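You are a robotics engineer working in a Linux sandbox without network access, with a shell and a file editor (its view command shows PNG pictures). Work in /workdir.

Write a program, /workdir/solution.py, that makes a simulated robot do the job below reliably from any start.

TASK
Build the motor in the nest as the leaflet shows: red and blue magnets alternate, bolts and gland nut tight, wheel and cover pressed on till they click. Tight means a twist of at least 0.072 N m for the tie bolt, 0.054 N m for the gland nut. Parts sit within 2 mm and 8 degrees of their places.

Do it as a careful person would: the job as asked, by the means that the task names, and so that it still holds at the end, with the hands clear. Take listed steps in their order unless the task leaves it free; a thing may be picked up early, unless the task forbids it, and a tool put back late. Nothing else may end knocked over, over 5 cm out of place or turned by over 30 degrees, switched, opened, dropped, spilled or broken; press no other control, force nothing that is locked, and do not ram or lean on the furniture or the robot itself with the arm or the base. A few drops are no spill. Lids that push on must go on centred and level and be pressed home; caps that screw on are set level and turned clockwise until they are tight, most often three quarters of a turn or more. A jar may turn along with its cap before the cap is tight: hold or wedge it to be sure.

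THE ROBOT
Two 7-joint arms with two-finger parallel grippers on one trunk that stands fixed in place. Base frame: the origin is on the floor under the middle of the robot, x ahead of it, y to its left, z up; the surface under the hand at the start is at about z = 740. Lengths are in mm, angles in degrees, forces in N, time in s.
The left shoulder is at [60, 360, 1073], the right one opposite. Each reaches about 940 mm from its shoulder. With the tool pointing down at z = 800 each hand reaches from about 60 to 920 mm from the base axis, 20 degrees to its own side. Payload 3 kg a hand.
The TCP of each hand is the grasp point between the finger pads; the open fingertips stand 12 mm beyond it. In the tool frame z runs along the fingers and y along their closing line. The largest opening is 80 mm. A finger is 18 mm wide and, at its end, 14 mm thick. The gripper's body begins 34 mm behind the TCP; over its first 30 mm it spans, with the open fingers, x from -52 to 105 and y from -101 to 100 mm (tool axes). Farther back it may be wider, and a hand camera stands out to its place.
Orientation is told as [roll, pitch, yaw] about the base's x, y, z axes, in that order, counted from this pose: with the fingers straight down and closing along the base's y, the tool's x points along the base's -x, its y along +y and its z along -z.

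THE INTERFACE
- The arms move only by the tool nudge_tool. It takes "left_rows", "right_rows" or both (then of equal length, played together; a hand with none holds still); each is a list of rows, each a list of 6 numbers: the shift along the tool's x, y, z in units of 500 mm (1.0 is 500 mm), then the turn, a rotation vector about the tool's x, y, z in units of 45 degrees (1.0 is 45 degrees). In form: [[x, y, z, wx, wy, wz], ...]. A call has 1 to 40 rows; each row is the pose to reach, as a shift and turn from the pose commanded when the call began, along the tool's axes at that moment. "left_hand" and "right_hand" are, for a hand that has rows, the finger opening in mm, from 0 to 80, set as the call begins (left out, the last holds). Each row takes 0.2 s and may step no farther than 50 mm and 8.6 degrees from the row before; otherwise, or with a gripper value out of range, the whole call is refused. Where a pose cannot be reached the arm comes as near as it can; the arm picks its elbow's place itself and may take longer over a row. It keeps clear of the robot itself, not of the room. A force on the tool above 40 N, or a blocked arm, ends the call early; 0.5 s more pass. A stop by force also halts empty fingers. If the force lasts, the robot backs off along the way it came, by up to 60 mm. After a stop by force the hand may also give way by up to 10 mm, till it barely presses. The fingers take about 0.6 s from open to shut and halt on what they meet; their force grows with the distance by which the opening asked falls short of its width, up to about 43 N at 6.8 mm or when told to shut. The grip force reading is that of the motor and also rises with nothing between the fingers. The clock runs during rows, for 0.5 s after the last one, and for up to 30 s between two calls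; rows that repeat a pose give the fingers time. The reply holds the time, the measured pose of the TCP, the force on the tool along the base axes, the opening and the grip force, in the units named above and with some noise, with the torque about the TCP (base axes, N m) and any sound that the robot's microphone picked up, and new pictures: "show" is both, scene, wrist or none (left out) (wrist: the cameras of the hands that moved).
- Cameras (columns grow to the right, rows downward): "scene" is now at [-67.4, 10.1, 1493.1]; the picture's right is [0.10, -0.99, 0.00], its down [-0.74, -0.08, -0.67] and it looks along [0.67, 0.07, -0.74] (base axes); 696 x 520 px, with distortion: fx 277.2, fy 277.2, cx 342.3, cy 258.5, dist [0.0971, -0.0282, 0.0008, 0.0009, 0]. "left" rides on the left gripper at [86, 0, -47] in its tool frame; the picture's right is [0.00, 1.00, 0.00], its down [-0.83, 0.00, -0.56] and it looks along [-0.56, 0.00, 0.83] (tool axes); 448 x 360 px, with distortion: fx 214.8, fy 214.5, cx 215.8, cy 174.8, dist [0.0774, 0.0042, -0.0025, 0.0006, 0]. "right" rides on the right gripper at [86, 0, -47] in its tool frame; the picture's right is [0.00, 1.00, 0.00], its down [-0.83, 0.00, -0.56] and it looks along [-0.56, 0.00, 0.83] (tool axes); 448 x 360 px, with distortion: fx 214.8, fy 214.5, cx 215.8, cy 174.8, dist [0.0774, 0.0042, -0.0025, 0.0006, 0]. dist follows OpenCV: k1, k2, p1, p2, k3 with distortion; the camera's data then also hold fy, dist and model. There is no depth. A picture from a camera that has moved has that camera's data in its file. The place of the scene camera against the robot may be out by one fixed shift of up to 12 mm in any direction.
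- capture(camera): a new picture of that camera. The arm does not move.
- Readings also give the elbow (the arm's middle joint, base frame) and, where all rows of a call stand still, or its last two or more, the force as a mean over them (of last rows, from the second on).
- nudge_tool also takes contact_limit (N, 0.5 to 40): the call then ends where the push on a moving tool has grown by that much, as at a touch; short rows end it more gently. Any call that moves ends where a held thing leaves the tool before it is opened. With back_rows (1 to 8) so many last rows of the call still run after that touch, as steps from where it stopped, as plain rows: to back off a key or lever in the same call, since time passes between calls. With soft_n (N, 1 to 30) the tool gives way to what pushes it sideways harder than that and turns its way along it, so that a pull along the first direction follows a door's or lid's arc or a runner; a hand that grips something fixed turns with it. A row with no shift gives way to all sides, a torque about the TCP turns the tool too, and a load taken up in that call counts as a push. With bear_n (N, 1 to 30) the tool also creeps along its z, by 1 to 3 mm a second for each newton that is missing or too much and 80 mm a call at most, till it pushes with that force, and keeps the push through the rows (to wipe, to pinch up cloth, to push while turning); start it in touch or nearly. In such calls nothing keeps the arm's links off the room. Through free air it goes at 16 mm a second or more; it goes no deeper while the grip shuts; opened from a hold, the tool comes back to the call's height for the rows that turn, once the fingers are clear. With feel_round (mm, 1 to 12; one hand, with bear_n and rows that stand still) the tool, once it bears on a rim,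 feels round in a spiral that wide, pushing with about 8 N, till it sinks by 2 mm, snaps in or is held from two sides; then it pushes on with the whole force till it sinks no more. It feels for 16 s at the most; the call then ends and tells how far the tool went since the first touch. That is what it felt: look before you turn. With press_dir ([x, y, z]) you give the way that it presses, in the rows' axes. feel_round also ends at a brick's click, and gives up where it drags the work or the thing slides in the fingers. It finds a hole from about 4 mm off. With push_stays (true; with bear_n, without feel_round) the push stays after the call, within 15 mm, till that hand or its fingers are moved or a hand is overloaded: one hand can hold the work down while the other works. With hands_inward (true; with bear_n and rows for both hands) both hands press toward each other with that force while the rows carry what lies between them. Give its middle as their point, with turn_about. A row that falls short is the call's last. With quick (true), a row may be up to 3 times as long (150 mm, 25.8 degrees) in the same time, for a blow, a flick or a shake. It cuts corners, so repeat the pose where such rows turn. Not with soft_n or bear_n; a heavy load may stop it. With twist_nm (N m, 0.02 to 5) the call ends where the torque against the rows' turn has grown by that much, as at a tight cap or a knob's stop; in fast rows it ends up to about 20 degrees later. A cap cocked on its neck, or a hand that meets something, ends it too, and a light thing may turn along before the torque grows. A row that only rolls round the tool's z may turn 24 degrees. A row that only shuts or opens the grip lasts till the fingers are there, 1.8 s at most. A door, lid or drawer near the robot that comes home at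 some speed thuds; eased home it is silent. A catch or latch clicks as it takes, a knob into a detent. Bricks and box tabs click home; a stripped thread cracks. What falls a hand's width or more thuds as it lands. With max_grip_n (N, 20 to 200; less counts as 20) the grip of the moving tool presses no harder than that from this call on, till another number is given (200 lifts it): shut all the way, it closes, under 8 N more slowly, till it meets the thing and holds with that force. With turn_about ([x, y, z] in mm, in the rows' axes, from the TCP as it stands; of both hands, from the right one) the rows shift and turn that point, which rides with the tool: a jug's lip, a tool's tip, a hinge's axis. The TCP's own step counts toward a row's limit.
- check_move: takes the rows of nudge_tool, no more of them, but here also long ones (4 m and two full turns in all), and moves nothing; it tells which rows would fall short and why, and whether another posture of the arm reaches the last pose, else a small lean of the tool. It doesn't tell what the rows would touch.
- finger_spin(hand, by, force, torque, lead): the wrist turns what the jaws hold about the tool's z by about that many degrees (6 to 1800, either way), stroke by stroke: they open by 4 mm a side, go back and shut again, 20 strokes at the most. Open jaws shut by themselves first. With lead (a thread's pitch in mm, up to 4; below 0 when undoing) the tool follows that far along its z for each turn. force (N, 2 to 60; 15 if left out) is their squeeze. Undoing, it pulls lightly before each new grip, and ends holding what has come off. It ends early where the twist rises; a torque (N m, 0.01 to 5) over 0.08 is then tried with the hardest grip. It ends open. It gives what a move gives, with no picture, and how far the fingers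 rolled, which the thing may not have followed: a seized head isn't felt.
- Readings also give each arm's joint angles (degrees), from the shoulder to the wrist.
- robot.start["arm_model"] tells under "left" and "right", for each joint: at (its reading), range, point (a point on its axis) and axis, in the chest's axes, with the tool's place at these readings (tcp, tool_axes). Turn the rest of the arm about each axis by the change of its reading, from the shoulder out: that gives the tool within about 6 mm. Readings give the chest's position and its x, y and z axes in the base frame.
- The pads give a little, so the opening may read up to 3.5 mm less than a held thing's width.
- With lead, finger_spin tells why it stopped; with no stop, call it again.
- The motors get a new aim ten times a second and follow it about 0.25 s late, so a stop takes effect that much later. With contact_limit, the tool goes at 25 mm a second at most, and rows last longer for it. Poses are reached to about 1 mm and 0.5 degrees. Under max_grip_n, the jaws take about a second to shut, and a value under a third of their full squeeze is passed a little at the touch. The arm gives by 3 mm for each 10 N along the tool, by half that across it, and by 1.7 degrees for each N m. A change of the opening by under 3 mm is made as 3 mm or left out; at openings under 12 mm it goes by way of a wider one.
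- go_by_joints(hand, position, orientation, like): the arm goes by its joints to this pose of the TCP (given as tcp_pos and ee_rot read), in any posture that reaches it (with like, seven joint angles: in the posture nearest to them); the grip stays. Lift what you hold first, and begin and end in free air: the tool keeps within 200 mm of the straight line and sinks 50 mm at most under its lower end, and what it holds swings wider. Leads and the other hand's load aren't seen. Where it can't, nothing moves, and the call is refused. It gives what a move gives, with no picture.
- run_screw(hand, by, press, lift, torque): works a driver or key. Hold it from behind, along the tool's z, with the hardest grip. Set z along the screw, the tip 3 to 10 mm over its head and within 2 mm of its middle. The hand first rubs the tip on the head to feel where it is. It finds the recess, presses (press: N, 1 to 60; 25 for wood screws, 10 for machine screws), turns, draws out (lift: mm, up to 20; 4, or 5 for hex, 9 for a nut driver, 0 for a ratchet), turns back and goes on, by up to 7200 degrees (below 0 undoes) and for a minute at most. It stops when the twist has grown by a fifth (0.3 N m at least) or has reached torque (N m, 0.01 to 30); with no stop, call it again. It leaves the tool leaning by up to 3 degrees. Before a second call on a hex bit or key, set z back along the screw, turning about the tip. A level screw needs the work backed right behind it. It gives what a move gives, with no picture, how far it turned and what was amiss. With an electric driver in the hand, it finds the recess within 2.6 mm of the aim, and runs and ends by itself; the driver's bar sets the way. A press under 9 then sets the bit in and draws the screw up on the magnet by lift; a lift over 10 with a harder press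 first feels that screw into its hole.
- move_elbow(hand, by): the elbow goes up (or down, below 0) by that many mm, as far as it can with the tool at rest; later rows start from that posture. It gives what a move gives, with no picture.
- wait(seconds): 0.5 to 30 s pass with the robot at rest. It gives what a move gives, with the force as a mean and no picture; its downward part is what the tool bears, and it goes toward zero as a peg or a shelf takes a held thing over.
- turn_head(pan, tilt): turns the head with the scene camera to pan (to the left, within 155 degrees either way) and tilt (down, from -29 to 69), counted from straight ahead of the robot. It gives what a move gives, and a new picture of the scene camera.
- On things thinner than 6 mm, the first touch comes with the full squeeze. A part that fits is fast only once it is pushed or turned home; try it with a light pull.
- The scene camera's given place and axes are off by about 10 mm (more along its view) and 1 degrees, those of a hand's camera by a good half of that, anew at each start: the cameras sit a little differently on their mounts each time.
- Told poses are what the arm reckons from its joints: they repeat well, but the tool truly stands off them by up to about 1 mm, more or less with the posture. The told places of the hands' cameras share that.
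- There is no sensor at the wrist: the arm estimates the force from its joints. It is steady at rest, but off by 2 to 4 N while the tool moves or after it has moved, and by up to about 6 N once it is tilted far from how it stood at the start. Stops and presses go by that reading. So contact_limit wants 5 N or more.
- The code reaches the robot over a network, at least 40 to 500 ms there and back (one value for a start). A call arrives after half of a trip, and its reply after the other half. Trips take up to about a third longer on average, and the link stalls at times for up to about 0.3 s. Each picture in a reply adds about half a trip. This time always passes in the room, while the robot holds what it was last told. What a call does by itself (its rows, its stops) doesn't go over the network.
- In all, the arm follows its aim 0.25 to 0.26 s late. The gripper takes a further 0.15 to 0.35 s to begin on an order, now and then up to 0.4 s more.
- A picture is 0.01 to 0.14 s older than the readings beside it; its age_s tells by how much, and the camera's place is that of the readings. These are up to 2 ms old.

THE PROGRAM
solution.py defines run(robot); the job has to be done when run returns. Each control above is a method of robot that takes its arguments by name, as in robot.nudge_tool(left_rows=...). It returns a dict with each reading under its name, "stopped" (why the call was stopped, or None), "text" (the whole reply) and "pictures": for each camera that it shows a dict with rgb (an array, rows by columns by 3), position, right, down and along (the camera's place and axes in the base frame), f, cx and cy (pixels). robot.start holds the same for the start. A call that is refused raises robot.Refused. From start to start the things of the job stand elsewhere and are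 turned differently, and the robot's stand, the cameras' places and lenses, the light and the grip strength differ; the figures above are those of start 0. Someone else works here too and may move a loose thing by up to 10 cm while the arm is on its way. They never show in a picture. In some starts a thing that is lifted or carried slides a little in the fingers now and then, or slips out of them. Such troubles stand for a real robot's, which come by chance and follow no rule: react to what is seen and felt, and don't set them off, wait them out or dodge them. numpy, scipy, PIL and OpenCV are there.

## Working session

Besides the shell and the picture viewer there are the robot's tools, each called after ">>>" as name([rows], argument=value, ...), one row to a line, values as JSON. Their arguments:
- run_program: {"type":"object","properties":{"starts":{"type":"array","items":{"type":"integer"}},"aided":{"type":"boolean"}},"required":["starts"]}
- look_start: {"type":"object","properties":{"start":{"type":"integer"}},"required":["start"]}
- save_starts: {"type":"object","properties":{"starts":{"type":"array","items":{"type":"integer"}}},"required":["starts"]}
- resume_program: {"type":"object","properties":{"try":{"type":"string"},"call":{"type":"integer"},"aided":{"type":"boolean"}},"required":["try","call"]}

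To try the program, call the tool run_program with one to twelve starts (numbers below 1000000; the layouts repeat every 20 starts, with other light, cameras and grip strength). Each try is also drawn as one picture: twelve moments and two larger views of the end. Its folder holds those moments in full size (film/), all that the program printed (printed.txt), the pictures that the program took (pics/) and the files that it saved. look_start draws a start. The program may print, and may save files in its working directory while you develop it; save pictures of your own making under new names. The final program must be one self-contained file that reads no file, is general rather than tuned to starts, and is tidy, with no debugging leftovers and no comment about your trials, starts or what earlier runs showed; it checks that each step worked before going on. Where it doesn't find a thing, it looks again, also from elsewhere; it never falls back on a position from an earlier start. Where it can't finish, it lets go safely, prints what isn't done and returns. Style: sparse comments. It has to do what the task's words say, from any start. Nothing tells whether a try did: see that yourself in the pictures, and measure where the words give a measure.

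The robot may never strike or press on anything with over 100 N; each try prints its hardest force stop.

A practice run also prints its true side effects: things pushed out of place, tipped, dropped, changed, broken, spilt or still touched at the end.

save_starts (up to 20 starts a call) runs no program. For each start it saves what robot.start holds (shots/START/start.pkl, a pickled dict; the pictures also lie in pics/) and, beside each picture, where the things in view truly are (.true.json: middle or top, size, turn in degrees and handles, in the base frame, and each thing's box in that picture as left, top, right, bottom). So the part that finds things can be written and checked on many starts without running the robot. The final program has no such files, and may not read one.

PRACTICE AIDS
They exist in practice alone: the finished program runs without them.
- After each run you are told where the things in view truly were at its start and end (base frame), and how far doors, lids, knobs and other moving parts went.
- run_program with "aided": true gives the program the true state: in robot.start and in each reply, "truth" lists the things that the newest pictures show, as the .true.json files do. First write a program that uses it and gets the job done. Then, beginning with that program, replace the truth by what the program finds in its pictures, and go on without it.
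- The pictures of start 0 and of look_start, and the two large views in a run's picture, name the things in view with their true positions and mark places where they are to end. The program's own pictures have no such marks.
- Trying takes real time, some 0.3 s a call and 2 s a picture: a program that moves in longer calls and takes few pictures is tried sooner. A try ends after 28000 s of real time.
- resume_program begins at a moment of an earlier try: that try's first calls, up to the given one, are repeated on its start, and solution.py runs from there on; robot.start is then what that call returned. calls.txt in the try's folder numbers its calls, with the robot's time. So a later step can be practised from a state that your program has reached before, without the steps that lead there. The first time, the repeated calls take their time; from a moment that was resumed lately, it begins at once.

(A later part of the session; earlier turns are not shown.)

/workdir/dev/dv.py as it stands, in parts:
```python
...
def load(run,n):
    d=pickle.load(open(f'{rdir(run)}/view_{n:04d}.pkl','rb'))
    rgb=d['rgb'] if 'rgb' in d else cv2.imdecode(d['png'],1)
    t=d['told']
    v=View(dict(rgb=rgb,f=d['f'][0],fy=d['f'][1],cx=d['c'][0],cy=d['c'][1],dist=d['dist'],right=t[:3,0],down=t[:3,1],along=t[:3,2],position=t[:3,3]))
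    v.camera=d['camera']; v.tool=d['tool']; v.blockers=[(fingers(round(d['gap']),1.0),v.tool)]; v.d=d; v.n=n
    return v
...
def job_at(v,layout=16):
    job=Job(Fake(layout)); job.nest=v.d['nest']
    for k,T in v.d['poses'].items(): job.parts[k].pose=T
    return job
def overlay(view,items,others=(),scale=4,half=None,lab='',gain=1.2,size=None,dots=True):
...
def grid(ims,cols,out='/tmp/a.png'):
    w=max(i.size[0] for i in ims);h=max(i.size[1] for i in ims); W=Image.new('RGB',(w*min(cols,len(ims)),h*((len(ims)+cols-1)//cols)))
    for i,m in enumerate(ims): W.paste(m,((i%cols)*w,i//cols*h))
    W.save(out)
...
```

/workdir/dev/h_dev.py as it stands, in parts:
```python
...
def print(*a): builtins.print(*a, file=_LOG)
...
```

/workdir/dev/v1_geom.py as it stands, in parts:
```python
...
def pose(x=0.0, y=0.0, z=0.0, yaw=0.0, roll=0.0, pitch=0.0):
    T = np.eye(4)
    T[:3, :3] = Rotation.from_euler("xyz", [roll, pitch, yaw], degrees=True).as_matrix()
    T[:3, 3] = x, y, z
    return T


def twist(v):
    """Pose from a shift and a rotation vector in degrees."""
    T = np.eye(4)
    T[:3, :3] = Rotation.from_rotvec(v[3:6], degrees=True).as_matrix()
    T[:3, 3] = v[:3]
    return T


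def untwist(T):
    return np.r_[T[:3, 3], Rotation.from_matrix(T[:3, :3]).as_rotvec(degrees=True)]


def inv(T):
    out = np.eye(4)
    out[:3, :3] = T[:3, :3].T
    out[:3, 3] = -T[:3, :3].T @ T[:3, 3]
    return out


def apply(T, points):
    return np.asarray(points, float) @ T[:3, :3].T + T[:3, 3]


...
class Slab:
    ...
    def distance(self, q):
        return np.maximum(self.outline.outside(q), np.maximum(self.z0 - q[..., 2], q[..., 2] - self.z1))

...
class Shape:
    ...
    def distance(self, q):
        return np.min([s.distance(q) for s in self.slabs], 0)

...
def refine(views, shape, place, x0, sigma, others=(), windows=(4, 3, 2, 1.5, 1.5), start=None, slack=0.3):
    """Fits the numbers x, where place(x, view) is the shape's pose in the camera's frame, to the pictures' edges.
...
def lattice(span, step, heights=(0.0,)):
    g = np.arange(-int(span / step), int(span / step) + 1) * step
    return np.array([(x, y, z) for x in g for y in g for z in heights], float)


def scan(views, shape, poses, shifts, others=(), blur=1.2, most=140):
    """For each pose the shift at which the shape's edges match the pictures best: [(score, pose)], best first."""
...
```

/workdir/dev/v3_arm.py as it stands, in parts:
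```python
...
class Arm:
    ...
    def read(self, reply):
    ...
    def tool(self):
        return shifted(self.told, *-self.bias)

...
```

>>> run_program(starts=[240,241,242,243,244,245,246,247,248,249,251,36], aided=true)

```text
start 240: the program ran to its end; ended at 824 s after 215 calls; force stops 0; side effects: none; picture: runs/028_start240/film.png
truly, at the start (base frame, mm): front flange middle [596.0, 248.0, 747.0], turned -81.0 degrees; wound stator middle [731.0, 636.0, 766.0], turned -71.0 degrees; rear shield middle [785.0, 540.0, 752.0], turned 77.0 degrees; slotted rotor middle [476.0, 78.0, 797.0], turned -7.0 degrees; sealed bearing middle [700.0, 361.0, 761.0], turned -90.0 degrees; sealed bearing middle [700.0, 419.0, 761.0], turned -90.0 degrees; balance ring middle [700.0, 477.0, 761.0], turned -90.0 degrees; preload washer middle [700.0, 535.0, 758.0], turned -90.0 degrees; red magnet middle [570.0, 34.0, 759.0], turned -90.0 degrees; blue magnet middle [570.0, -38.0, 759.0], turned -90.0 degrees; red magnet middle [570.0, -2.0, 759.0], turned -90.0 degrees; blue magnet middle [570.0, -74.0, 759.0], turned -90.0 degrees; hall board middle [585.0, -160.0, 761.0], turned -90.0 degrees; tie bolt middle [725.0, 59.0, 779.0], turned -90.0 degrees; tie bolt middle [725.0, 23.0, 779.0], turned -90.0 degrees; tie bolt middle [725.0, -13.0, 779.0], turned -90.0 degrees
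truly, at the end (base frame, mm): front flange middle [620.0, 150.0, 784.0], turned -90.0 degrees; wound stator middle [731.0, 636.0, 766.0], turned -71.0 degrees; rear shield middle [785.0, 540.0, 752.0], turned 77.0 degrees; slotted rotor middle [620.0, 150.0, 809.0], turned 7.0 degrees; sealed bearing middle [620.0, 151.0, 788.0], turned -91.0 degrees; sealed bearing middle [700.0, 419.0, 761.0], turned -90.0 degrees; balance ring middle [700.0, 477.0, 761.0], turned -90.0 degrees; preload washer middle [700.0, 535.0, 758.0], turned -90.0 degrees; red magnet middle [662.0, -20.0, 742.0], turned 147.0 degrees; blue magnet middle [570.0, -38.0, 759.0], turned -90.0 degrees; red magnet middle [570.0, -2.0, 759.0], turned -90.0 degrees; blue magnet middle [570.0, -74.0, 759.0], turned -90.0 degrees; hall board middle [585.0, -160.0, 761.0], turned -90.0 degrees; tie bolt middle [725.0, 59.0, 779.0], turned -90.0 degrees; tie bolt middle [725.0, 23.0, 779.0], turned -90.0 degrees; tie bolt middle [725.0, -13.0, 779.0], turned -90.0 degrees
ERR RuntimeError('dev time limit')

start 241: the program ran to its end; ended at 885 s after 266 calls; force stops 0; side effects: none; picture: runs/028_start241/film.png
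truly, at the start (base frame, mm): front flange middle [503.0, -61.0, 747.0], turned -89.0 degrees; wound stator middle [666.0, 546.0, 766.0], turned 24.0 degrees; rear shield middle [635.0, 359.0, 752.0], turned 159.0 degrees; slotted rotor middle [659.0, 242.0, 797.0], turned -158.0 degrees; sealed bearing middle [750.0, 311.0, 761.0], turned -90.0 degrees; sealed bearing middle [750.0, 369.0, 761.0], turned -90.0 degrees; balance ring middle [750.0, 427.0, 761.0], turned -90.0 degrees; preload washer middle [750.0, 485.0, 758.0], turned -90.0 degrees; red magnet middle [620.0, -16.0, 759.0], turned -90.0 degrees; blue magnet middle [620.0, -88.0, 759.0], turned -90.0 degrees; red magnet middle [620.0, -52.0, 759.0], turned -90.0 degrees; blue magnet middle [620.0, -124.0, 759.0], turned -90.0 degrees; hall board middle [635.0, -210.0, 761.0], turned -90.0 degrees; tie bolt middle [775.0, 9.0, 779.0], turned -90.0 degrees; tie bolt middle [775.0, -27.0, 779.0], turned -90.0 degrees; tie bolt middle [775.0, -63.0, 779.0], turned -90.0 degrees
truly, at the end (base frame, mm): front flange middle [670.0, 100.0, 784.0], turned -90.0 degrees; wound stator middle [666.0, 546.0, 766.0], turned 24.0 degrees; rear shield middle [635.0, 359.0, 752.0], turned 159.0 degrees; slotted rotor middle [671.0, 100.0, 809.0], turned -177.0 degrees; sealed bearing middle [671.0, 100.0, 788.0], turned -105.0 degrees; sealed bearing middle [750.0, 369.0, 761.0], turned -90.0 degrees; balance ring middle [750.0, 427.0, 761.0], turned -90.0 degrees; preload washer middle [750.0, 485.0, 758.0], turned -90.0 degrees; red magnet middle [670.0, 112.0, 814.0], turned -87.0 degrees; red magnet middle [671.0, 89.0, 814.0], turned -87.0 degrees; blue magnet middle [620.0, -124.0, 759.0], turned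 -90.0 degrees; hall board middle [635.0, -210.0, 761.0], turned -90.0 degrees; tie bolt middle [775.0, 9.0, 779.0], turned -90.0 degrees; tie bolt middle [775.0, -27.0, 779.0], turned -90.0 degrees; tie bolt middle [775.0, -63.0, 779.0], turned -90.0 degrees; tie bolt middle [775.0, -99.0, 779.0], turned -90.0 degrees
not done: magnet 3 t=885

start 242: the program ran to its end; ended at 982 s after 253 calls; force stops 0; side effects: none; picture: runs/028_start242/film.png
truly, at the start (base frame, mm): front flange middle [860.0, -36.0, 747.0], turned 23.0 degrees; wound stator middle [614.0, 393.0, 766.0], turned 19.0 degrees; rear shield middle [443.0, 85.0, 752.0], turned -21.0 degrees; slotted rotor middle [755.0, 418.0, 797.0], turned 124.0 degrees; sealed bearing middle [800.0, 161.0, 761.0], turned -90.0 degrees; sealed bearing middle [800.0, 219.0, 761.0], turned -90.0 degrees; balance ring middle [800.0, 277.0, 761.0], turned -90.0 degrees; preload washer middle [799.0, 336.0, 758.0], turned -94.0 degrees; red magnet middle [670.0, -166.0, 759.0], turned -90.0 degrees; blue magnet middle [670.0, -238.0, 759.0], turned -90.0 degrees; red magnet middle [670.0, -202.0, 759.0], turned -90.0 degrees; blue magnet middle [670.0, -274.0, 759.0], turned -90.0 degrees; hall board middle [685.0, -360.0, 761.0], turned -90.0 degrees; tie bolt middle [825.0, -141.0, 779.0], turned -90.0 degrees; tie bolt middle [825.0, -177.0, 779.0], turned -90.0 degrees; tie bolt middle [825.0, -213.0, 779.0], turned -90.0 degrees
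truly, at the end (base frame, mm): front flange middle [720.0, -50.0, 784.0], turned 0.0 degrees; wound stator middle [614.0, 393.0, 766.0], turned 19.0 degrees; rear shield middle [443.0, 85.0, 752.0], turned -21.0 degrees; slotted rotor middle [720.0, -50.0, 809.0], turned 114.0 degrees; sealed bearing middle [800.0, 219.0, 761.0], turned -90.0 degrees; balance ring middle [800.0, 277.0, 761.0], turned -90.0 degrees; red magnet middle [715.0, -40.0, 814.0], turned -65.0 degrees; blue magnet middle [737.0, -184.0, 742.0], turned 7.0 degrees; red magnet middle [724.0, -60.0, 814.0], turned -66.0 degrees; blue magnet middle [670.0, -274.0, 759.0], turned -90.0 degrees; hall board middle [685.0, -360.0, 761.0], turned -90.0 degrees; encoder cover middle [525.0, -221.0, 756.0], turned -104.0 degrees; gland nut middle [719.0, -137.0, 748.0], turned -149.0 degrees; motor leaflet middle [1043.0, -61.0, 873.0], turned -98.0 degrees
truly, parts that move: way bar (green end pushed in: it drives in; red: o slides from -5 (shut) to 5 (open) mm: 5 at the start, 5 to 5 on the way, 5 at the end; electric cross screwdriver shaft turns from 0 (shut) to 360 (open) degrees: 0 at the start, 0 to 0 on the way, 0 at the end
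ERR RuntimeError('dev time limit')

start 243: the program ran to its end; ended at 784 s after 230 calls; force stops 0; side effects: none; picture: runs/028_start243/film.png
truly, at the start (base frame, mm): front flange middle [745.0, 54.0, 747.0], turned -174.0 degrees; wound stator middle [770.0, 483.0, 766.0], turned 69.0 degrees; rear shield middle [493.0, 400.0, 752.0], turned 144.0 degrees; slotted rotor middle [565.0, 24.0, 803.0], turned -96.0 degrees; sealed bearing middle [700.0, 211.0, 761.0], turned -90.0 degrees; sealed bearing middle [700.0, 269.0, 761.0], turned -90.0 degrees; balance ring middle [700.0, 327.0, 761.0], turned -90.0 degrees; preload washer middle [701.0, 384.0, 758.0], turned -90.0 degrees; red magnet middle [570.0, -116.0, 759.0], turned -90.0 degrees; blue magnet middle [570.0, -188.0, 759.0], turned -90.0 degrees; red magnet middle [570.0, -152.0, 759.0], turned -90.0 degrees; blue magnet middle [570.0, -224.0, 759.0], turned -90.0 degrees; hall board middle [585.0, -310.0, 761.0], turned -90.0 degrees; tie bolt middle [725.0, -91.0, 779.0], turned -90.0 degrees; tie bolt middle [725.0, -127.0, 779.0], turned -90.0 degrees; tie bolt middle [725.0, -163.0, 779.0], turned -90.0 degrees
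truly, at the end (base frame, mm): front flange middle [620.0, 0.0, 784.0], turned 180.0 degrees; wound stator middle [770.0, 483.0, 766.0], turned 69.0 degrees; rear shield middle [493.0, 400.0, 752.0], turned 144.0 degrees; slotted rotor middle [620.0, -1.0, 809.0], turned -47.0 degrees; sealed bearing middle [620.0, -1.0, 788.0], turned -123.0 degrees; sealed bearing middle [700.0, 269.0, 761.0], turned -90.0 degrees; balance ring middle [700.0, 327.0, 761.0], turned -90.0 degrees; preload washer middle [701.0, 384.0, 758.0], turned -90.0 degrees; red magnet middle [472.0, -23.0, 742.0], turned -60.0 degrees; motor leaflet middle [909.0, -20.0, 873.0], turned -92.0 degrees
truly, parts that move: way bar (green end pushed in: it drives in; red: o slides from -5 (shut) to 5 (open) mm: 5 at the start, 5 to 5 on the way, 5 at the end; electric cross screwdriver shaft turns from 0 (shut) to 360 (open) degrees: 0 at the start, 0 to 0 on the way, 0 at the end
ERR RuntimeError('dev time limit')

start 244: the program ran to its end; ended at 810 s after 217 calls; force stops 0; side effects: none; picture: runs/028_start244/film.png
truly, at the start (base frame, mm): front flange middle [514.0, 90.0, 747.0], turned -45.0 degrees; wound stator middle [621.0, -22.0, 766.0], turned -8.0 degrees; rear shield middle [905.0, 293.0, 752.0], turned 80.0 degrees; slotted rotor middle [582.0, 313.0, 797.0], turned -66.0 degrees; sealed bearing middle [800.0, 161.0, 761.0], turned -90.0 degrees; sealed bearing middle [800.0, 219.0, 761.0], turned -90.0 degrees; balance ring middle [800.0, 277.0, 761.0], turned -90.0 degrees; preload washer middle [800.0, 335.0, 758.0], turned -90.0 degrees; red magnet middle [670.0, -166.0, 759.0], turned -90.0 degrees; blue magnet middle [670.0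, -238.0, 759.0], turned -90.0 degrees; red magnet middle [670.0, -202.0, 759.0], turned -90.0 degrees; blue magnet middle [670.0, -274.0, 759.0], turned -90.0 degrees; hall board middle [685.0, -360.0, 761.0], turned -90.0 degrees; tie bolt middle [825.0, -141.0, 779.0], turned -90.0 degrees; tie bolt middle [825.0, -177.0, 779.0], turned -90.0 degrees; tie bolt middle [825.0, -213.0, 779.0], turned -90.0 degrees
truly, at the end (base frame, mm): front flange middle [720.0, -50.0, 784.0], turned -90.0 degrees; wound stator middle [621.0, -22.0, 766.0], turned -8.0 degrees; rear shield middle [905.0, 293.0, 752.0], turned 80.0 degrees; slotted rotor middle [720.0, -51.0, 809.0], turned -57.0 degrees; sealed bearing middle [720.0, -51.0, 788.0], turned -83.0 degrees; sealed bearing middle [800.0, 219.0, 761.0], turned -90.0 degrees; balance ring middle [800.0, 277.0, 761.0], turned -90.0 degrees; red magnet middle [690.0, 32.0, 742.0], turned 8.0 degrees; blue magnet middle [670.0, -238.0, 759.0], turned -90.0 degrees; red magnet middle [670.0, -202.0, 759.0], turned -90.0 degrees; blue magnet middle [670.0, -274.0, 759.0], turned -90.0 degrees; hall board middle [685.0, -360.0, 761.0], turned -90.0 degrees; tie bolt middle [825.0, -141.0, 779.0], turned -90.0 degrees; tie bolt middle [825.0, -177.0, 779.0], turned -90.0 degrees; tie bolt middle [825.0, -213.0, 779.0], turned -90.0 degrees; tie bolt middle [825.0, -249.0, 779.0], turned -90.0 degrees
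ERR RuntimeError('dev time limit')

start 245: the program ran to its end; ended at 592 s after 177 calls; force stops 0; side effects: bm magnet is still touched; picture: runs/028_start245/film.png
truly, at the start (base frame, mm): front flange middle [793.0, 25.0, 747.0], turned -1.0 degrees; wound stator middle [638.0, 310.0, 766.0], turned 174.0 degrees; rear shield middle [871.0, 302.0, 752.0], turned 138.0 degrees; slotted rotor middle [691.0, 395.0, 797.0], turned -175.0 degrees; sealed bearing middle [750.0, 211.0, 761.0], turned -90.0 degrees; sealed bearing middle [750.0, 269.0, 761.0], turned -90.0 degrees; balance ring middle [750.0, 327.0, 761.0], turned -90.0 degrees; preload washer middle [750.0, 385.0, 758.0], turned -90.0 degrees; red magnet middle [620.0, -116.0, 759.0], turned -90.0 degrees; blue magnet middle [620.0, -188.0, 759.0], turned -90.0 degrees; red magnet middle [620.0, -152.0, 759.0], turned -90.0 degrees; blue magnet middle [620.0, -224.0, 759.0], turned -90.0 degrees; hall board middle [635.0, -310.0, 761.0], turned -90.0 degrees; tie bolt middle [775.0, -91.0, 779.0], turned -90.0 degrees; tie bolt middle [775.0, -127.0, 779.0], turned -90.0 degrees; tie bolt middle [775.0, -163.0, 779.0], turned -90.0 degrees
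truly, at the end (base frame, mm): front flange middle [670.0, 0.0, 784.0], turned 0.0 degrees; wound stator middle [638.0, 310.0, 766.0], turned 174.0 degrees; rear shield middle [871.0, 302.0, 752.0], turned 138.0 degrees; slotted rotor middle [670.0, 0.0, 809.0], turned -167.0 degrees; sealed bearing middle [750.0, 269.0, 761.0], turned -90.0 degrees; balance ring middle [750.0, 327.0, 761.0], turned -90.0 degrees; red magnet middle [669.0, 14.0, 910.0], turned 87.0 degrees; hall board middle [635.0, -310.0, 761.0], turned -90.0 degrees; tie bolt middle [775.0, -91.0, 779.0], turned -90.0 degrees; encoder wheel middle [713.0, -464.0, 745.0], turned 110.0 degrees; encoder cover middle [565.0, -422.0, 756.0], turned 36.0 degrees; gland nut middle [695.0, -117.0, 748.0], turned 45.0 degrees; motor leaflet middle [974.0, 9.0, 873.0], turned -98.0 degrees; electric cross screwdriver middle [769.0, -307.0, 899.0], turned -90.0 degrees; cross screwdriver middle [770.0, -394.0, 841.0], turned -90.0 degrees
truly, parts that move: way bar (green end pushed in: it drives in; red: o slides from -5 (shut) to 5 (open) mm: 5 at the start, 5 to 5 on the way, 5 at the end; electric cross screwdriver shaft turns from 0 (shut) to 360 (open) degrees: 0 at the start, 0 to 0 on the way, 0 at the end
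not done: magnet 1 t=592

start 246: the program ran to its end; ended at 798 s after 228 calls; force stops 0; side effects: none; picture: runs/028_start246/film.png
truly, at the start (base frame, mm): front flange middle [732.0, 419.0, 747.0], turned -8.0 degrees; wound stator middle [521.0, 296.0, 766.0], turned 133.0 degrees; rear shield middle [365.0, 402.0, 752.0], turned -51.0 degrees; slotted rotor middle [814.0, 367.0, 797.0], turned -44.0 degrees; sealed bearing middle [650.0, 261.0, 761.0], turned -90.0 degrees; sealed bearing middle [650.0, 319.0, 761.0], turned -90.0 degrees; balance ring middle [650.0, 377.0, 761.0], turned -90.0 degrees; preload washer middle [650.0, 436.0, 758.0], turned -77.0 degrees; red magnet middle [520.0, -66.0, 759.0], turned -90.0 degrees; blue magnet middle [520.0, -138.0, 759.0], turned -90.0 degrees; red magnet middle [520.0, -102.0, 759.0], turned -90.0 degrees; blue magnet middle [520.0, -174.0, 759.0], turned -90.0 degrees; hall board middle [535.0, -260.0, 761.0], turned -90.0 degrees; tie bolt middle [675.0, -41.0, 779.0], turned -90.0 degrees; tie bolt middle [675.0, -77.0, 779.0], turned -90.0 degrees; tie bolt middle [675.0, -113.0, 779.0], turned -90.0 degrees
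truly, at the end (base frame, mm): front flange middle [570.0, 49.0, 784.0], turned 0.0 degrees; wound stator middle [521.0, 296.0, 766.0], turned 133.0 degrees; rear shield middle [365.0, 402.0, 752.0], turned -51.0 degrees; slotted rotor middle [570.0, 50.0, 809.0], turned -75.0 degrees; sealed bearing middle [570.0, 49.0, 788.0], turned -99.0 degrees; sealed bearing middle [650.0, 319.0, 761.0], turned -90.0 degrees; balance ring middle [650.0, 377.0, 761.0], turned -90.0 degrees; preload washer middle [650.0, 436.0, 758.0], turned -77.0 degrees; red magnet middle [465.0, 2.0, 742.0], turned -156.0 degrees; red magnet middle [520.0, -102.0, 759.0], turned -90.0 degrees; hall board middle [535.0, -260.0, 761.0], turned -90.0 degrees; encoder wheel middle [616.0, -260.0, 745.0], turned -139.0 degrees; encoder cover middle [474.0, 99.0, 756.0], turned 154.0 degrees; gland nut middle [607.0, -35.0, 748.0], turned 107.0 degrees; electric cross screwdriver middle [669.0, -258.0, 899.0], turned -90.0 degrees; motor leaflet middle [863.0, 74.0, 873.0], turned -109.0 degrees
ERR RuntimeError('dev time limit')

start 247: the program ran to its end; ended at 440 s after 135 calls; force stops 0; side effects: bm magnet is still touched; picture: runs/028_start247/film.png
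truly, at the start (base frame, mm): front flange middle [728.0, 173.0, 747.0], turned -111.0 degrees; wound stator middle [447.0, -13.0, 766.0], turned -12.0 degrees; rear shield middle [718.0, 383.0, 752.0], turned 88.0 degrees; slotted rotor middle [682.0, 14.0, 797.0], turned 161.0 degrees; sealed bearing middle [650.0, 211.0, 761.0], turned -90.0 degrees; sealed bearing middle [650.0, 269.0, 761.0], turned -90.0 degrees; balance ring middle [650.0, 327.0, 761.0], turned -90.0 degrees; preload washer middle [650.0, 385.0, 758.0], turned -90.0 degrees; red magnet middle [520.0, -116.0, 759.0], turned -90.0 degrees; blue magnet middle [520.0, -188.0, 759.0], turned -90.0 degrees; red magnet middle [520.0, -152.0, 759.0], turned -90.0 degrees; blue magnet middle [520.0, -224.0, 759.0], turned -90.0 degrees; hall board middle [535.0, -310.0, 761.0], turned -90.0 degrees; tie bolt middle [675.0, -91.0, 779.0], turned -90.0 degrees; tie bolt middle [675.0, -127.0, 779.0], turned -90.0 degrees; tie bolt middle [675.0, -163.0, 779.0], turned -90.0 degrees
truly, at the end (base frame, mm): front flange middle [570.0, 0.0, 784.0], turned -90.0 degrees; wound stator middle [447.0, -13.0, 766.0], turned -12.0 degrees; rear shield middle [718.0, 383.0, 752.0], turned 88.0 degrees; slotted rotor middle [568.0, 0.0, 810.0], turned 177.0 degrees; sealed bearing middle [650.0, 269.0, 761.0], turned -90.0 degrees; balance ring middle [650.0, 327.0, 761.0], turned -90.0 degrees; preload washer middle [650.0, 385.0, 758.0], turned -90.0 degrees; red magnet middle [568.0, 12.0, 814.0], turned -93.0 degrees; blue magnet middle [575.0, -1.0, 857.0], turned -179.0 degrees; red magnet middle [567.0, -11.0, 814.0], turned -93.0 degrees; blue magnet middle [520.0, -224.0, 759.0], turned -90.0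 degrees; hall board middle [535.0, -310.0, 761.0], turned -90.0 degrees; tie bolt middle [675.0, -91.0, 779.0], turned -90.0 degrees; tie bolt middle [675.0, -127.0, 779.0], turned -90.0 degrees; tie bolt middle [675.0, -163.0, 779.0], turned -90.0 degrees; tie bolt middle [675.0, -199.0, 779.0], turned -90.0 degrees
truly, parts that move: way bar (green end pushed in: it drives in; red: o slides from -5 (shut) to 5 (open) mm: 5 at the start, 5 to 5 on the way, 5 at the end
not done: magnet 3 t=440

start 248: the program ran to its end; ended at 718 s after 220 calls; force stops 0; side effects: none; picture: runs/028_start248/film.png
truly, at the start (base frame, mm): front flange middle [571.0, 22.0, 747.0], turned 102.0 degrees; wound stator middle [483.0, 374.0, 766.0], turned 86.0 degrees; rear shield middle [633.0, 241.0, 752.0], turned -130.0 degrees; slotted rotor middle [847.0, 305.0, 797.0], turned -102.0 degrees; sealed bearing middle [750.0, 261.0, 761.0], turned -90.0 degrees; sealed bearing middle [750.0, 319.0, 761.0], turned -90.0 degrees; balance ring middle [750.0, 377.0, 761.0], turned -90.0 degrees; preload washer middle [750.0, 435.0, 758.0], turned -90.0 degrees; red magnet middle [620.0, -66.0, 759.0], turned -90.0 degrees; blue magnet middle [620.0, -138.0, 759.0], turned -90.0 degrees; red magnet middle [620.0, -102.0, 759.0], turned -90.0 degrees; blue magnet middle [620.0, -174.0, 759.0], turned -90.0 degrees; hall board middle [635.0, -260.0, 761.0], turned -90.0 degrees; tie bolt middle [775.0, -41.0, 779.0], turned -90.0 degrees; tie bolt middle [775.0, -77.0, 779.0], turned -90.0 degrees; tie bolt middle [775.0, -113.0, 779.0], turned -90.0 degrees
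truly, at the end (base frame, mm): wound stator middle [483.0, 374.0, 766.0], turned 86.0 degrees; rear shield middle [633.0, 241.0, 752.0], turned -130.0 degrees; red magnet middle [552.0, -51.0, 742.0], turned -105.0 degrees; blue magnet middle [620.0, -138.0, 759.0], turned -90.0 degrees; red magnet middle [620.0, -102.0, 759.0], turned -90.0 degrees; hall board middle [635.0, -260.0, 761.0], turned -90.0 degrees; encoder wheel middle [510.0, -168.0, 745.0], turned -175.0 degrees; encoder cover middle [502.0, 117.0, 756.0], turned -36.0 degrees; gland nut middle [647.0, 132.0, 748.0], turned -112.0 degrees
not done: magnet 1 t=718

start 249: the program ran to its end; ended at 768 s after 200 calls; force stops 0; side effects: none; picture: runs/028_start249/film.png
truly, at the start (base frame, mm): front flange middle [432.0, 396.0, 747.0], turned 0.0 degrees; wound stator middle [493.0, 283.0, 766.0], turned 150.0 degrees; rear shield middle [595.0, 463.0, 752.0], turned -99.0 degrees; slotted rotor middle [455.0, 85.0, 797.0], turned -26.0 degrees; sealed bearing middle [700.0, 311.0, 761.0], turned -90.0 degrees; sealed bearing middle [700.0, 368.0, 761.0], turned -88.0 degrees; balance ring middle [700.0, 427.0, 761.0], turned -90.0 degrees; preload washer middle [700.0, 485.0, 758.0], turned -90.0 degrees; red magnet middle [570.0, -16.0, 759.0], turned -90.0 degrees; blue magnet middle [570.0, -88.0, 759.0], turned -90.0 degrees; red magnet middle [570.0, -52.0, 759.0], turned -90.0 degrees; blue magnet middle [570.0, -124.0, 759.0], turned -90.0 degrees; hall board middle [585.0, -210.0, 761.0], turned -90.0 degrees; tie bolt middle [725.0, 9.0, 779.0], turned -90.0 degrees; tie bolt middle [725.0, -27.0, 779.0], turned -90.0 degrees; tie bolt middle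 [725.0, -63.0, 779.0], turned -90.0 degrees
truly, at the end (base frame, mm): front flange middle [620.0, 100.0, 784.0], turned 0.0 degrees; wound stator middle [493.0, 283.0, 766.0], turned 150.0 degrees; rear shield middle [595.0, 463.0, 752.0], turned -99.0 degrees; slotted rotor middle [620.0, 99.0, 809.0], turned 14.0 degrees; sealed bearing middle [620.0, 99.0, 788.0], turned -113.0 degrees; sealed bearing middle [700.0, 368.0, 761.0], turned -88.0 degrees; balance ring middle [700.0, 427.0, 761.0], turned -90.0 degrees; preload washer middle [700.0, 485.0, 758.0], turned -90.0 degrees; red magnet middle [650.0, 268.0, 742.0], turned 171.0 degrees; blue magnet middle [570.0, -88.0, 759.0], turned -90.0 degrees; red magnet middle [570.0, -52.0, 759.0], turned -90.0 degrees; blue magnet middle [570.0, -124.0, 759.0], turned -90.0 degrees; hall board middle [585.0, -210.0, 761.0], turned -90.0 degrees; tie bolt middle [725.0, 9.0, 779.0], turned -90.0 degrees; tie bolt middle [725.0, -27.0, 779.0], turned -90.0 degrees; tie bolt middle [725.0, -63.0, 779.0], turned -90.0 degrees
ERR RuntimeError('dev time limit')

start 251: the program ran to its end; ended at 795 s after 214 calls; force stops 0; side effects: bm magnet is still touched; picture: runs/028_start251/film.png
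truly, at the start (base frame, mm): front flange middle [570.0, 337.0, 747.0], turned -144.0 degrees; wound stator middle [521.0, 110.0, 766.0], turned -104.0 degrees; rear shield middle [447.0, 473.0, 752.0], turned 45.0 degrees; slotted rotor middle [819.0, 343.0, 797.0], turned 142.0 degrees; sealed bearing middle [750.0, 361.0, 761.0], turned -90.0 degrees; sealed bearing middle [750.0, 419.0, 761.0], turned -90.0 degrees; balance ring middle [750.0, 477.0, 761.0], turned -90.0 degrees; preload washer middle [750.0, 535.0, 758.0], turned -90.0 degrees; red magnet middle [620.0, 34.0, 759.0], turned -90.0 degrees; blue magnet middle [620.0, -38.0, 759.0], turned -90.0 degrees; red magnet middle [620.0, -2.0, 759.0], turned -90.0 degrees; blue magnet middle [620.0, -74.0, 759.0], turned -90.0 degrees; hall board middle [635.0, -160.0, 761.0], turned -90.0 degrees; tie bolt middle [775.0, 59.0, 779.0], turned -90.0 degrees; tie bolt middle [775.0, 23.0, 779.0], turned -90.0 degrees; tie bolt middle [775.0, -13.0, 779.0], turned -90.0 degrees
truly, at the end (base frame, mm): front flange middle [670.0, 150.0, 784.0], turned -180.0 degrees; wound stator middle [521.0, 110.0, 766.0], turned -104.0 degrees; rear shield middle [447.0, 473.0, 752.0], turned 45.0 degrees; slotted rotor middle [670.0, 151.0, 810.0], turned -163.0 degrees; sealed bearing middle [670.0, 151.0, 788.0], turned -95.0 degrees; sealed bearing middle [750.0, 419.0, 761.0], turned -90.0 degrees; balance ring middle [750.0, 477.0, 761.0], turned -90.0 degrees; preload washer middle [750.0, 535.0, 758.0], turned -90.0 degrees; red magnet middle [670.0, 138.0, 852.0], turned -89.0 degrees; tie bolt middle [775.0, 59.0, 779.0], turned -90.0 degrees; encoder wheel middle [833.0, 76.0, 745.0], turned 116.0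 degrees; encoder cover middle [573.0, 216.0, 756.0], turned -72.0 degrees; gland nut middle [821.0, 159.0, 748.0], turned 159.0 degrees; motor leaflet middle [977.0, 171.0, 873.0], turned -85.0 degrees; electric cross screwdriver middle [769.0, -157.0, 899.0], turned -90.0 degrees; cross screwdriver middle [770.0, -244.0, 841.0], turned -90.0 degrees
not done: magnet 2 t=794

start 36: the program ran to its end; ended at 792 s after 247 calls; force stops 0; side effects: none; picture: runs/028_start36/film.png
truly, at the start (base frame, mm): front flange middle [412.0, 68.0, 747.0], turned -48.0 degrees; wound stator middle [430.0, -134.0, 766.0], turned 120.0 degrees; rear shield middle [508.0, 291.0, 752.0], turned -47.0 degrees; slotted rotor middle [725.0, 112.0, 797.0], turned 91.0 degrees; sealed bearing middle [650.0, 161.0, 761.0], turned -90.0 degrees; sealed bearing middle [650.0, 219.0, 761.0], turned -90.0 degrees; balance ring middle [650.0, 277.0, 761.0], turned -90.0 degrees; preload washer middle [650.0, 335.0, 758.0], turned -90.0 degrees; red magnet middle [520.0, -166.0, 759.0], turned -90.0 degrees; blue magnet middle [520.0, -238.0, 759.0], turned -90.0 degrees; red magnet middle [520.0, -202.0, 759.0], turned -90.0 degrees; blue magnet middle [520.0, -274.0, 759.0], turned -90.0 degrees; hall board middle [535.0, -360.0, 761.0], turned -90.0 degrees; tie bolt middle [675.0, -141.0, 779.0], turned -90.0 degrees; tie bolt middle [675.0, -177.0, 779.0], turned -90.0 degrees; tie bolt middle [675.0, -213.0, 779.0], turned -90.0 degrees
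truly, at the end (base frame, mm): front flange middle [570.0, -50.0, 784.0], turned 0.0 degrees; wound stator middle [430.0, -130.0, 766.0], turned 118.0 degrees; rear shield middle [508.0, 291.0, 752.0], turned -47.0 degrees; slotted rotor middle [570.0, -51.0, 809.0], turned 102.0 degrees; sealed bearing middle [650.0, 219.0, 761.0], turned -90.0 degrees; balance ring middle [650.0, 277.0, 761.0], turned -90.0 degrees; preload washer middle [650.0, 335.0, 758.0], turned -90.0 degrees; red magnet middle [430.0, -10.0, 742.0], turned 92.0 degrees; blue magnet middle [520.0, -238.0, 759.0], turned -90.0 degrees; red magnet middle [520.0, -202.0, 759.0], turned -90.0 degrees; blue magnet middle [520.0, -274.0, 759.0], turned -90.0 degrees; hall board middle [535.0, -360.0, 761.0], turned -90.0 degrees; tie bolt middle [675.0, -141.0, 779.0], turned -90.0 degrees; tie bolt middle [675.0, -177.0, 779.0], turned -90.0 degrees; tie bolt middle [675.0, -213.0, 779.0], turned -90.0 degrees; tie bolt middle [675.0, -249.0, 779.0], turned -90.0 degrees
not done: magnet 1 t=792
```

```bash
cd /workdir/dev; for s in 36 240 247; do echo "=========== $s"; sed -n '/== fit magnet 1/,$p' ../runs/028_start$s/log.txt | cut -c1-190 | head -42; done
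```

```text
=========== 36
== fit magnet 1 t=339
   confirm v106 True 0.79 [-0.37 -0.34 -0.04  0.05  0.02 -0.65] (-50.4,-116.3,4.0 y-0.7 t0.1) TRUE[-50, -116, 19] z4..33 y-90 t0
   redness 0.91
   confirm v107 True 0.72 [ 0.44  0.31  0.06 -0.07  0.02  1.03] (-49.9,-116.0,4.0 y0.4 t0.0) TRUE[-50, -116, 19] z4..33 y-90 t0
   confirm v108 True 0.8 [ 0.27 -0.09 -0.02  0.05 -0.   -0.13] (-49.7,-117.1,4.0 y0.3 t0.0) TRUE[-50, -116, 19] z4..33 y-90 t0
   confirm v108 True 0.74 [ 0.2  -0.19  0.35 -0.22 -0.    2.14] (-49.7,-116.3,4.4 y2.5 t0.2) TRUE[-50, -116, 19] z4..33 y-90 t0
   gripped right (0.0,-0.2,26.6 y90.0 t180.0) lean 0 cost 3 gap 11.4 j [  2.  28.  18. 135. -25.  20. -52.]
   in hand v112 0.87 SLID [-0.12  0.   -0.03 -0.02  0.68  0.01] load (0.5,25.0,96.4 y-0.4 t17.3) TRUE[0, 12, 113] z98..127 y-93 t0
   in hand v113 0.44 0 [ 0.03  0.    1.06 -0.03  0.16  0.01] load (1.5,12.8,103.2 y-0.2 t0.4) TRUE[1, 1, 129] z126..133 y-80 t85
   [115 ] row 1 (right): touch
   [116 ] row 1 (right): touch
   [117 ] row 1 (right): touch
   lowered to 24.9 (2.7,15.0,96.3 y-0.2 t0.6) force [-0.3  0.6  0.8]
   [118 ] the right tool went since the first touch: [-1.3, 1.0, -2.7]
   in hand v120 0.61 SLID [ 0.23  0.11  0.22 -0.08 -0.52  0.06] load (-0.7,1.5,90.8 y0.1 t6.6) TRUE[-1, 1, 129] z123..136 y90 t108
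   in hand v121 0.47 0.94 [ 0.02  0.24  0.19 -0.78 -0.23 -0.01] load (-2.0,11.7,93.5 y0.1 t1.2) TRUE[-1, 16, 132] z124..140 y90 t114
   lowered to -0.4 (-0.3,13.3,61.1 y0.1 t0.4) force [-0.1  0.4  2. ]
   redness -0.08
   redness -0.06
   inspect v126 False 0.42 [-0.01  0.64  0.02 -0.34 -0.   -0.21] | rival 0.56 (-2.3,14.6,59.9 y1.2 t9.1)  | base (0.2,-1.1,12.3 y1.4 t0.2)
the magnet 1 does not sit in its place
   redness -0.08
   redness -0.05
   recognise v133 393 0.77 (0.2,56.8,10.5 y175.9 t102.3) TRUE[0, 72, 5] z0..11 y-90 t75
   FOUND magnet 1 (0.2,56.8,10.5 y175.9 t102.3) TRUE[0, 72, 5] z0..11 y-90 t75
   confirm v137 True 0.87 [ 0.26 -0.43 -0.1  -0.03  0.03  0.5 ] (0.6,56.4,10.5 y176.5 t102.4) TRUE[0, 72, 5] z0..11 y-90 t75
   redness 0.89
   confirm v140 True 0.88 [-0.28  0.8   0.01  0.01  0.02 -0.47] (0.2,57.2,10.5 y176.0 t102.4) TRUE[0, 72, 5] z0..11 y-90 t75
   confirm v148 False 0.05 [-0.16 -0.08  0.   -0.   -0.   -0.28] (-94.6,91.0,10.5 y175.8 t102.4) 
   DRAGGED left 80 lean 10 [-85.6   27.81   0.  ] (-85.4,85.1,10.5 y176.0 t102.4) True
   recognise v155 379 0.82 (-8.0,90.9,4.0 y1.9 t91.0) TRUE[-8, 78, 2] z0..4 y90 t90
   FOUND magnet 1 (-8.0,90.9,4.0 y1.9 t91.0) TRUE[-8, 78, 2] z0..4 y90 t90
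   confirm v159 True 0.88 [-0.03 -0.33 -0.02 -0.01 -0.    0.02] (-8.2,63.1,3.4 y-2.2 t89.0) TRUE[-8, 78, 2] z0..4 y90 t90
   confirm v160 True 0.8 [ 0.3   0.82 -0.14 -0.08  0.02 -0.11] (-7.9,66.9,3.3 y-2.3 t89.1) TRUE[-8, 78, 2] z0..4 y90 t90
   confirm v160 True 0.81 [ 0.21 -0.75 -1.03 -0.31  0.14 -0.13] (-8.0,63.3,2.5 y-2.2 t89.3) TRUE[-8, 78, 2] z0..4 y90 t90
   gripped left (-0.0,-11.0,27.7 y-90.0 t95.2) lean 5 cost 36 gap 10.9 j [ 17.  40.  14. 117. -15.  21. -50.]
   held v166 0.88 [ 0.25 -0.06 -1.16 -0.87  0.33 -0.32] leans 45.0 50.0 (-169.1,45.3,63.3 y-0.2 t49.6) TRUE[-169, 33, 73] z61..84 y-92 t50
   [170 ] row 1 (right): touch
   [171 ] row 1 (right): touch
the fingers were stopped short of the magnet 1
   held v177 0.87 [ 0.16 -0.6  -0.41 -0.49  0.34 -0.28] leans 45.0 50.0 (-169.2,44.0,63.9 y-0.2 t49.9) TRUE[-169, 33, 73] z62..84 y-92 t50
   [181 ] row 1 (right): touch
=========== 240
== fit magnet 1 t=345
   confirm v99 True 0.66 [-0.29  0.43 -0.04 -0.08  0.02 -0.49] (-50.3,-115.6,4.0 y-0.5 t0.1) TRUE[-49, -116, 19] z4..33 y-90 t0
   redness 0.86
   confirm v100 True 0.8 [-0.46 -0.52 -0.02 -0.11 -0.    3.43] (-49.8,-116.1,3.9 y2.9 t0.2) TRUE[-49, -116, 19] z4..33 y-90 t0
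   confirm v101 True 0.7 [ 0.05 -0.69  0.05  0.04 -0.09 -0.85] (-49.7,-116.8,4.0 y2.1 t0.2) TRUE[-49, -116, 19] z4..33 y-90 t0
   confirm v101 True 0.73 [ 0.05 -0.04  0.43 -0.08 -0.09  1.53] (-49.7,-116.2,4.4 y4.5 t0.3) TRUE[-49, -116, 19] z4..33 y-90 t0
   gripped left (0.0,0.0,26.6 y-90.0 t179.7) lean 0 cost 3 gap 11.4 j [ 13.  40.  19. 112. -23.  32. -38.]
   in hand v105 0.82 SLID [-0.14  0.17 -0.22 -0.5   0.16  0.02] load (-0.1,11.3,93.6 y0.4 t27.0) TRUE[0, 12, 113] z98..128 y-94 t0
   in hand v106 0.77 0 [ 0.    0.01 -0.07 -0.13  0.13  0.03] load (-0.6,12.2,97.4 y-0.1 t0.3) TRUE[0, 21, 115] z100..129 y-95 t27
   [108 ] row 1 (left): touch
   lowered to 17.0 (-1.0,11.6,85.1 y-0.2 t0.7) force [-1.8 -1.3  2.8]
   [109 ] the left tool went since the first touch: [0.2, 0.1, -5.4]
   in hand v111 0.58 0 [ 0.01  0.04  0.07 -0.03  0.14 -0.02] load (-2.1,9.4,94.3 y-1.4 t0.7) TRUE[-1, 17, 114] z101..126 y-90 t40
   [113 ] row 1 (left): touch
   [114 ] row 1 (left): touch
   [115 ] row 1 (left): touch
   lowered to 12.7 (-1.1,12.8,80.8 y-0.2 t0.7) force [-2.2 -1.9  1.6]
   [116 ] the left tool went since the first touch: [0.6, 2.5, -3.0]
   redness 0.02
   redness 0.03
   inspect v120 False 0.91 [ 0.11  0.32  0.68 -0.16  0.08  1.79] | rival 0.89 (1.7,8.5,60.0 y2.2 t7.8)  | base (0.0,-0.1,12.3 y2.2 t0.6)
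the magnet 1 does not sit in its place
   redness 0.02
   redness 0.04
   recognise v126 469 0.71 (-115.4,122.0,5.8 y57.9 t96.9) TRUE[-102, 114, 2] z0..4 y-119 t90
   FOUND magnet 1 (-115.4,122.0,5.8 y57.9 t96.9) TRUE[-102, 114, 2] z0..4 y-119 t90
   confirm v130 True 0.87 [-0.23  0.29  0.01 -0.01 -0.02  1.42] (-115.8,122.0,5.8 y59.3 t96.9) TRUE[-102, 114, 2] z0..4 y-119 t90
   redness 1.14
   confirm v131 True 0.83 [ 0.82 -0.62 -0.09 -0.02 -0.03 -2.76] (-90.3,105.5,2.2 y55.3 t83.1) TRUE[-102, 114, 2] z0..4 y-119 t90
   confirm v132 True 0.72 [-0.66  1.04 -0.11 -0.09 -0.08  2.09] (-93.7,109.0,2.1 y57.4 t83.3) TRUE[-102, 114, 2] z0..4 y-119 t90
   confirm v132 True 0.61 [ 0.32 -0.46 -0.26 -0.14 -0.15  1.28] (-89.8,106.3,2.0 y56.6 t83.3) TRUE[-102, 114, 2] z0..4 y-119 t90
   gripped left (-0.0,-7.8,27.6 y-90.0 t95.2) lean 2 cost 19 gap 10.9 j [ 24.  27.  -9. 142.  13.  13. -30.]
   held v137 0.88 [ 0.2  -0.43 -0.59 -0.57 -0.02 -0.03] leans 45.0 50.0 (-218.7,-153.3,65.3 y-0.0 t49.9) TRUE[-218, -166, 74] z62..86 y90 t44
   gripped right (0.0,0.0,26.8 y90.0 t179.8) lean 50 cost 30 gap 11.4 j [  70.   20.  -33.  144.  111.   50. -151.]
   HANDED (-218.4,-153.4,65.3 y0.1 t49.9)
   in hand v149 0.89 SLID [-0.03  0.01  0.06 -0.    0.49 -0.01] load (-0.3,27.0,94.3 y2.1 t14.1) TRUE[1, 9, 114] z99..129 y92 t6
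   in hand v150 0.72 0.75 [-0.01 -0.   -0.06 -0.01  0.11  0.  ] load (0.4,11.0,98.2 y1.9 t0.6) TRUE[2, -1, 122] z107..136 y92 t21
   [152 ] row 1 (right): touch
   lowered to 16.6 (2.0,7.5,86.2 y1.7 t0.8) force [-2.3 -3.2  0.4]
   [153 ] the right tool went since the first touch: [-1.1, -3.1, -5.5] | row 4 (right): it sank and bears again, or is held from two sides
   in hand v155 0.73 0.76 [-0.   -0.01  0.02  0.    0.18  0.01] load (0.9,11.1,98.4 y2.3 t0.8) TRUE[2, -1, 122] z107..137 y92 t20
   [157 ] row 1 (right): touch
=========== 247
== fit magnet 1 t=336
   confirm v104 True 0.77 [ 0.58 -0.02  0.01 -0.03  0.02 -0.51] (-50.4,-116.0,4.0 y-0.5 t0.0) TRUE[-50, -116, 19] z4..33 y-90 t0
   redness 0.8
   confirm v105 True 0.78 [-0.07 -0.01 -0.    0.17  0.02  0.88] (-50.5,-116.0,4.0 y0.4 t0.1) TRUE[-50, -116, 19] z4..33 y-90 t0
   confirm v106 True 0.68 [ 0.05 -0.23 -0.08 -0.02  0.11  0.47] (-50.5,-115.2,3.9 y0.8 t0.2) TRUE[-50, -116, 19] z4..33 y-90 t0
   confirm v106 True 0.69 [ 0.14 -0.81  0.43  0.04  0.11 -0.29] (-50.4,-115.8,4.4 y0.1 t0.2) TRUE[-50, -116, 19] z4..33 y-90 t0
   gripped right (-0.0,-0.3,27.6 y90.0 t179.8) lean 0 cost 3 gap 11.1 j [  5.  31.  20. 130. -26.  23. -44.]
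   in hand v110 0.58 0.67 [-0.01  0.01 -0.15 -0.04 -0.02 -0.  ] load (-0.7,11.5,98.1 y0.4 t0.2) TRUE[-1, 11, 112] z98..127 y-90 t1
   lowered to -0.0 (-0.6,12.2,73.8 y-0.2 t0.3) force [-0.7  0.3 -0.2]
   redness 0.86
   redness -0.07
   inspect v115 True 0.91 [ 0.34  0.36  0.11 -0.19  0.21 -0.55] | rival 0.71 (0.8,14.8,63.6 y-0.6 t8.6) TRUE[0, 11, 74] z59..88 y-90 t0 | base (-0.4,-0.3,12.3 y89.7 t0.3)
## state 115 t=377 ok
== fit magnet 2 t=377
   confirm v116 True 0.78 [-0.17  0.08 -0.02 -0.02  0.   -0.34] (-50.2,-151.9,4.0 y-0.3 t0.0) TRUE[-50, -152, 19] z4..33 y-90 t0
   redness 0.77
   confirm v117 True 0.8 [-0.36 -0.11 -0.02  0.12  0.02  0.37] (-50.5,-152.0,4.0 y0.0 t0.1) TRUE[-50, -152, 19] z4..33 y-90 t0
   confirm v118 True 0.89 [-0.51  0.4   0.01  0.01  0.14  0.19] (-50.1,-152.6,4.0 y0.2 t0.2) TRUE[-50, -152, 19] z4..33 y-90 t0
   confirm v118 True 0.85 [ 0.38  0.09 -0.54  0.19  0.11 -0.29] (-50.2,-151.9,3.4 y-0.3 t0.3) TRUE[-50, -152, 19] z4..33 y-90 t0
   gripped right (0.0,0.1,27.1 y90.0 t179.9) lean 0 cost 3 gap 11.1 j [  1.  29.  20. 133. -27.  21. -46.]
   in hand v122 0.6 0.67 [ 0.   -0.03  0.2   0.06 -0.12 -0.  ] load (-0.5,-12.2,97.5 y-0.2 t0.3) TRUE[0, -12, 113] z99..128 y-90 t0
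   lowered to 0.3 (-0.9,-11.4,74.7 y-0.2 t0.3) force [1.1 0.1 1.3]
   redness 0.9
   redness -0.06
   inspect v127 True 0.0 [0. 0. 0. 0. 0. 0.] | rival 0.91 (2.5,-8.6,59.3 y-0.3 t8.5) TRUE[-1, -11, 74] z59..88 y-89 t0 | base (-0.4,-0.0,12.7 y89.8 t0.0)
## state 127 t=412 ok
== fit magnet 3 t=412
   confirm v128 True 0.79 [-0.45 -0.24 -0.03  0.   -0.01 -0.01] (-50.4,-188.2,4.0 y-0.0 t0.0) TRUE[-50, -188, 19] z4..33 y-90 t0
   redness -0.66
   confirm v129 True 0.8 [-0.32  0.3  -0.01  0.15  0.03  0.06] (-50.8,-187.9,4.0 y0.0 t0.2) TRUE[-50, -188, 19] z4..33 y-90 t0
   confirm v130 True 0.89 [-0.46  0.24 -0.01  0.03  0.12 -0.03] (-50.3,-188.7,3.9 y0.0 t0.2) TRUE[-50, -188, 19] z4..33 y-90 t0
   confirm v130 True 0.84 [ 0.41  0.1  -0.69  0.24  0.15 -0.34] (-50.4,-187.7,3.3 y-0.3 t0.4) TRUE[-50, -188, 19] z4..33 y-90 t0
   gripped right (0.0,-0.5,26.3 y90.0 t179.8) lean 0 cost 3 gap 11.1 j [ -3.  28.  19. 136. -28.  19. -49.]
   in hand v134 0.86 SLID [-0.03 -0.03  0.05  0.1  -0.11  0.  ] load (18.8,0.5,97.3 y-90.1 t3.2) TRUE[11, 1, 113] z99..128 y180 t0
   in hand v135 0.82 SLID [-0.03  0.16 -0.21  0.19 -0.02 -0.07] load (28.5,-0.7,108.6 y-90.0 t36.4) TRUE[5, -1, 117] z102..132 y-179 t11
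   HANDED False
there is no room to set the magnet 3 down
   HANDED False
there is no room to set the magnet 3 down
   HANDED False
there is no room to set the magnet 3 down
   HANDED False
```

```bash
cd /workdir/dev; cat > /tmp/e2.py <<'EOF'
exec(open('/workdir/dev/dv.py').read())
ims=[]
for run,n in (('028_start36',112),('028_start240',105),('028_start247',134),('028_start247',110),('028_start240',149)):
    v=load(run,n); job=job_at(v); part=job.parts[v.d['part']]; shape=part.shape; G0=v.d['grasp']
    def fitted(grasp, sigma):
        fit = refine([v], shape, lambda x, _: inv(v.camera) @ v.tool @ twist(x) @ inv(grasp), np.zeros(6), sigma, windows=(3, 2, 1.5, 1.5), slack=0.15)
        fit.pose = grasp @ inv(twist(fit.x)); return fit
    best=fitted(G0,(0.25, 0.3, 1.0, 0.7, 1.2, 0.5))
    turns = [v.tool @ pose(pitch=a) @ inv(G0) for a in range(-45, 46, 3)]
    slides = np.array([(x, 0, z) for x in range(-12, 13) for z in range(-5, 32)]) @ v.tool[:3, :3].T
    pads=lattice(8, 4)[:, [0, 2, 1]] + (0, 0, 3.5)
    gs=[inv(T)@v.tool for s,T in scan([v], shape, turns, slides)[:8]]
    sl=max([fitted(G,(1,.3,1,.7,2,.5)) for G in gs if shape.distance(apply(G,pads)).min()<.5],key=lambda f:f.score)
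    print(run,n,best.score,best.count,sl.score,sl.count,untwist(inv(G0)@sl.pose))
    ims.append([overlay(v,[(shape,v.tool@inv(f.pose))],size=300,half=40,lab=f'{f.score:.2f}') for f in (best,sl)])
grid([i[0] for i in ims]+[i[1] for i in ims],5)
EOF
OMP_NUM_THREADS=1 python3 /tmp/e2.py
```

```text
028_start36 112 0.5836184771922037 34 0.8699184357076407 22 [ 3.95 -0.   -4.4   0.02 17.32 -0.01]
028_start240 105 0.5482473334544635 34 0.8159056114505996 39 [ 14.35  -0.17  -1.42   0.5  -27.16   0.1 ]
028_start247 134 0.5540508613541704 29 0.862538859355026 25 [ 5.97  0.03 -1.37 -0.1   3.11  0.  ]
028_start247 110 0.5832269992507998 29 0.672680602285344 34 [ 3.1  -0.08 -3.8   0.18 -3.59  0.01]
028_start240 149 0.4882405077227665 34 0.8856220072058683 27 [ 7.41 -0.01 -7.22  0.01 14.51  0.01]
```

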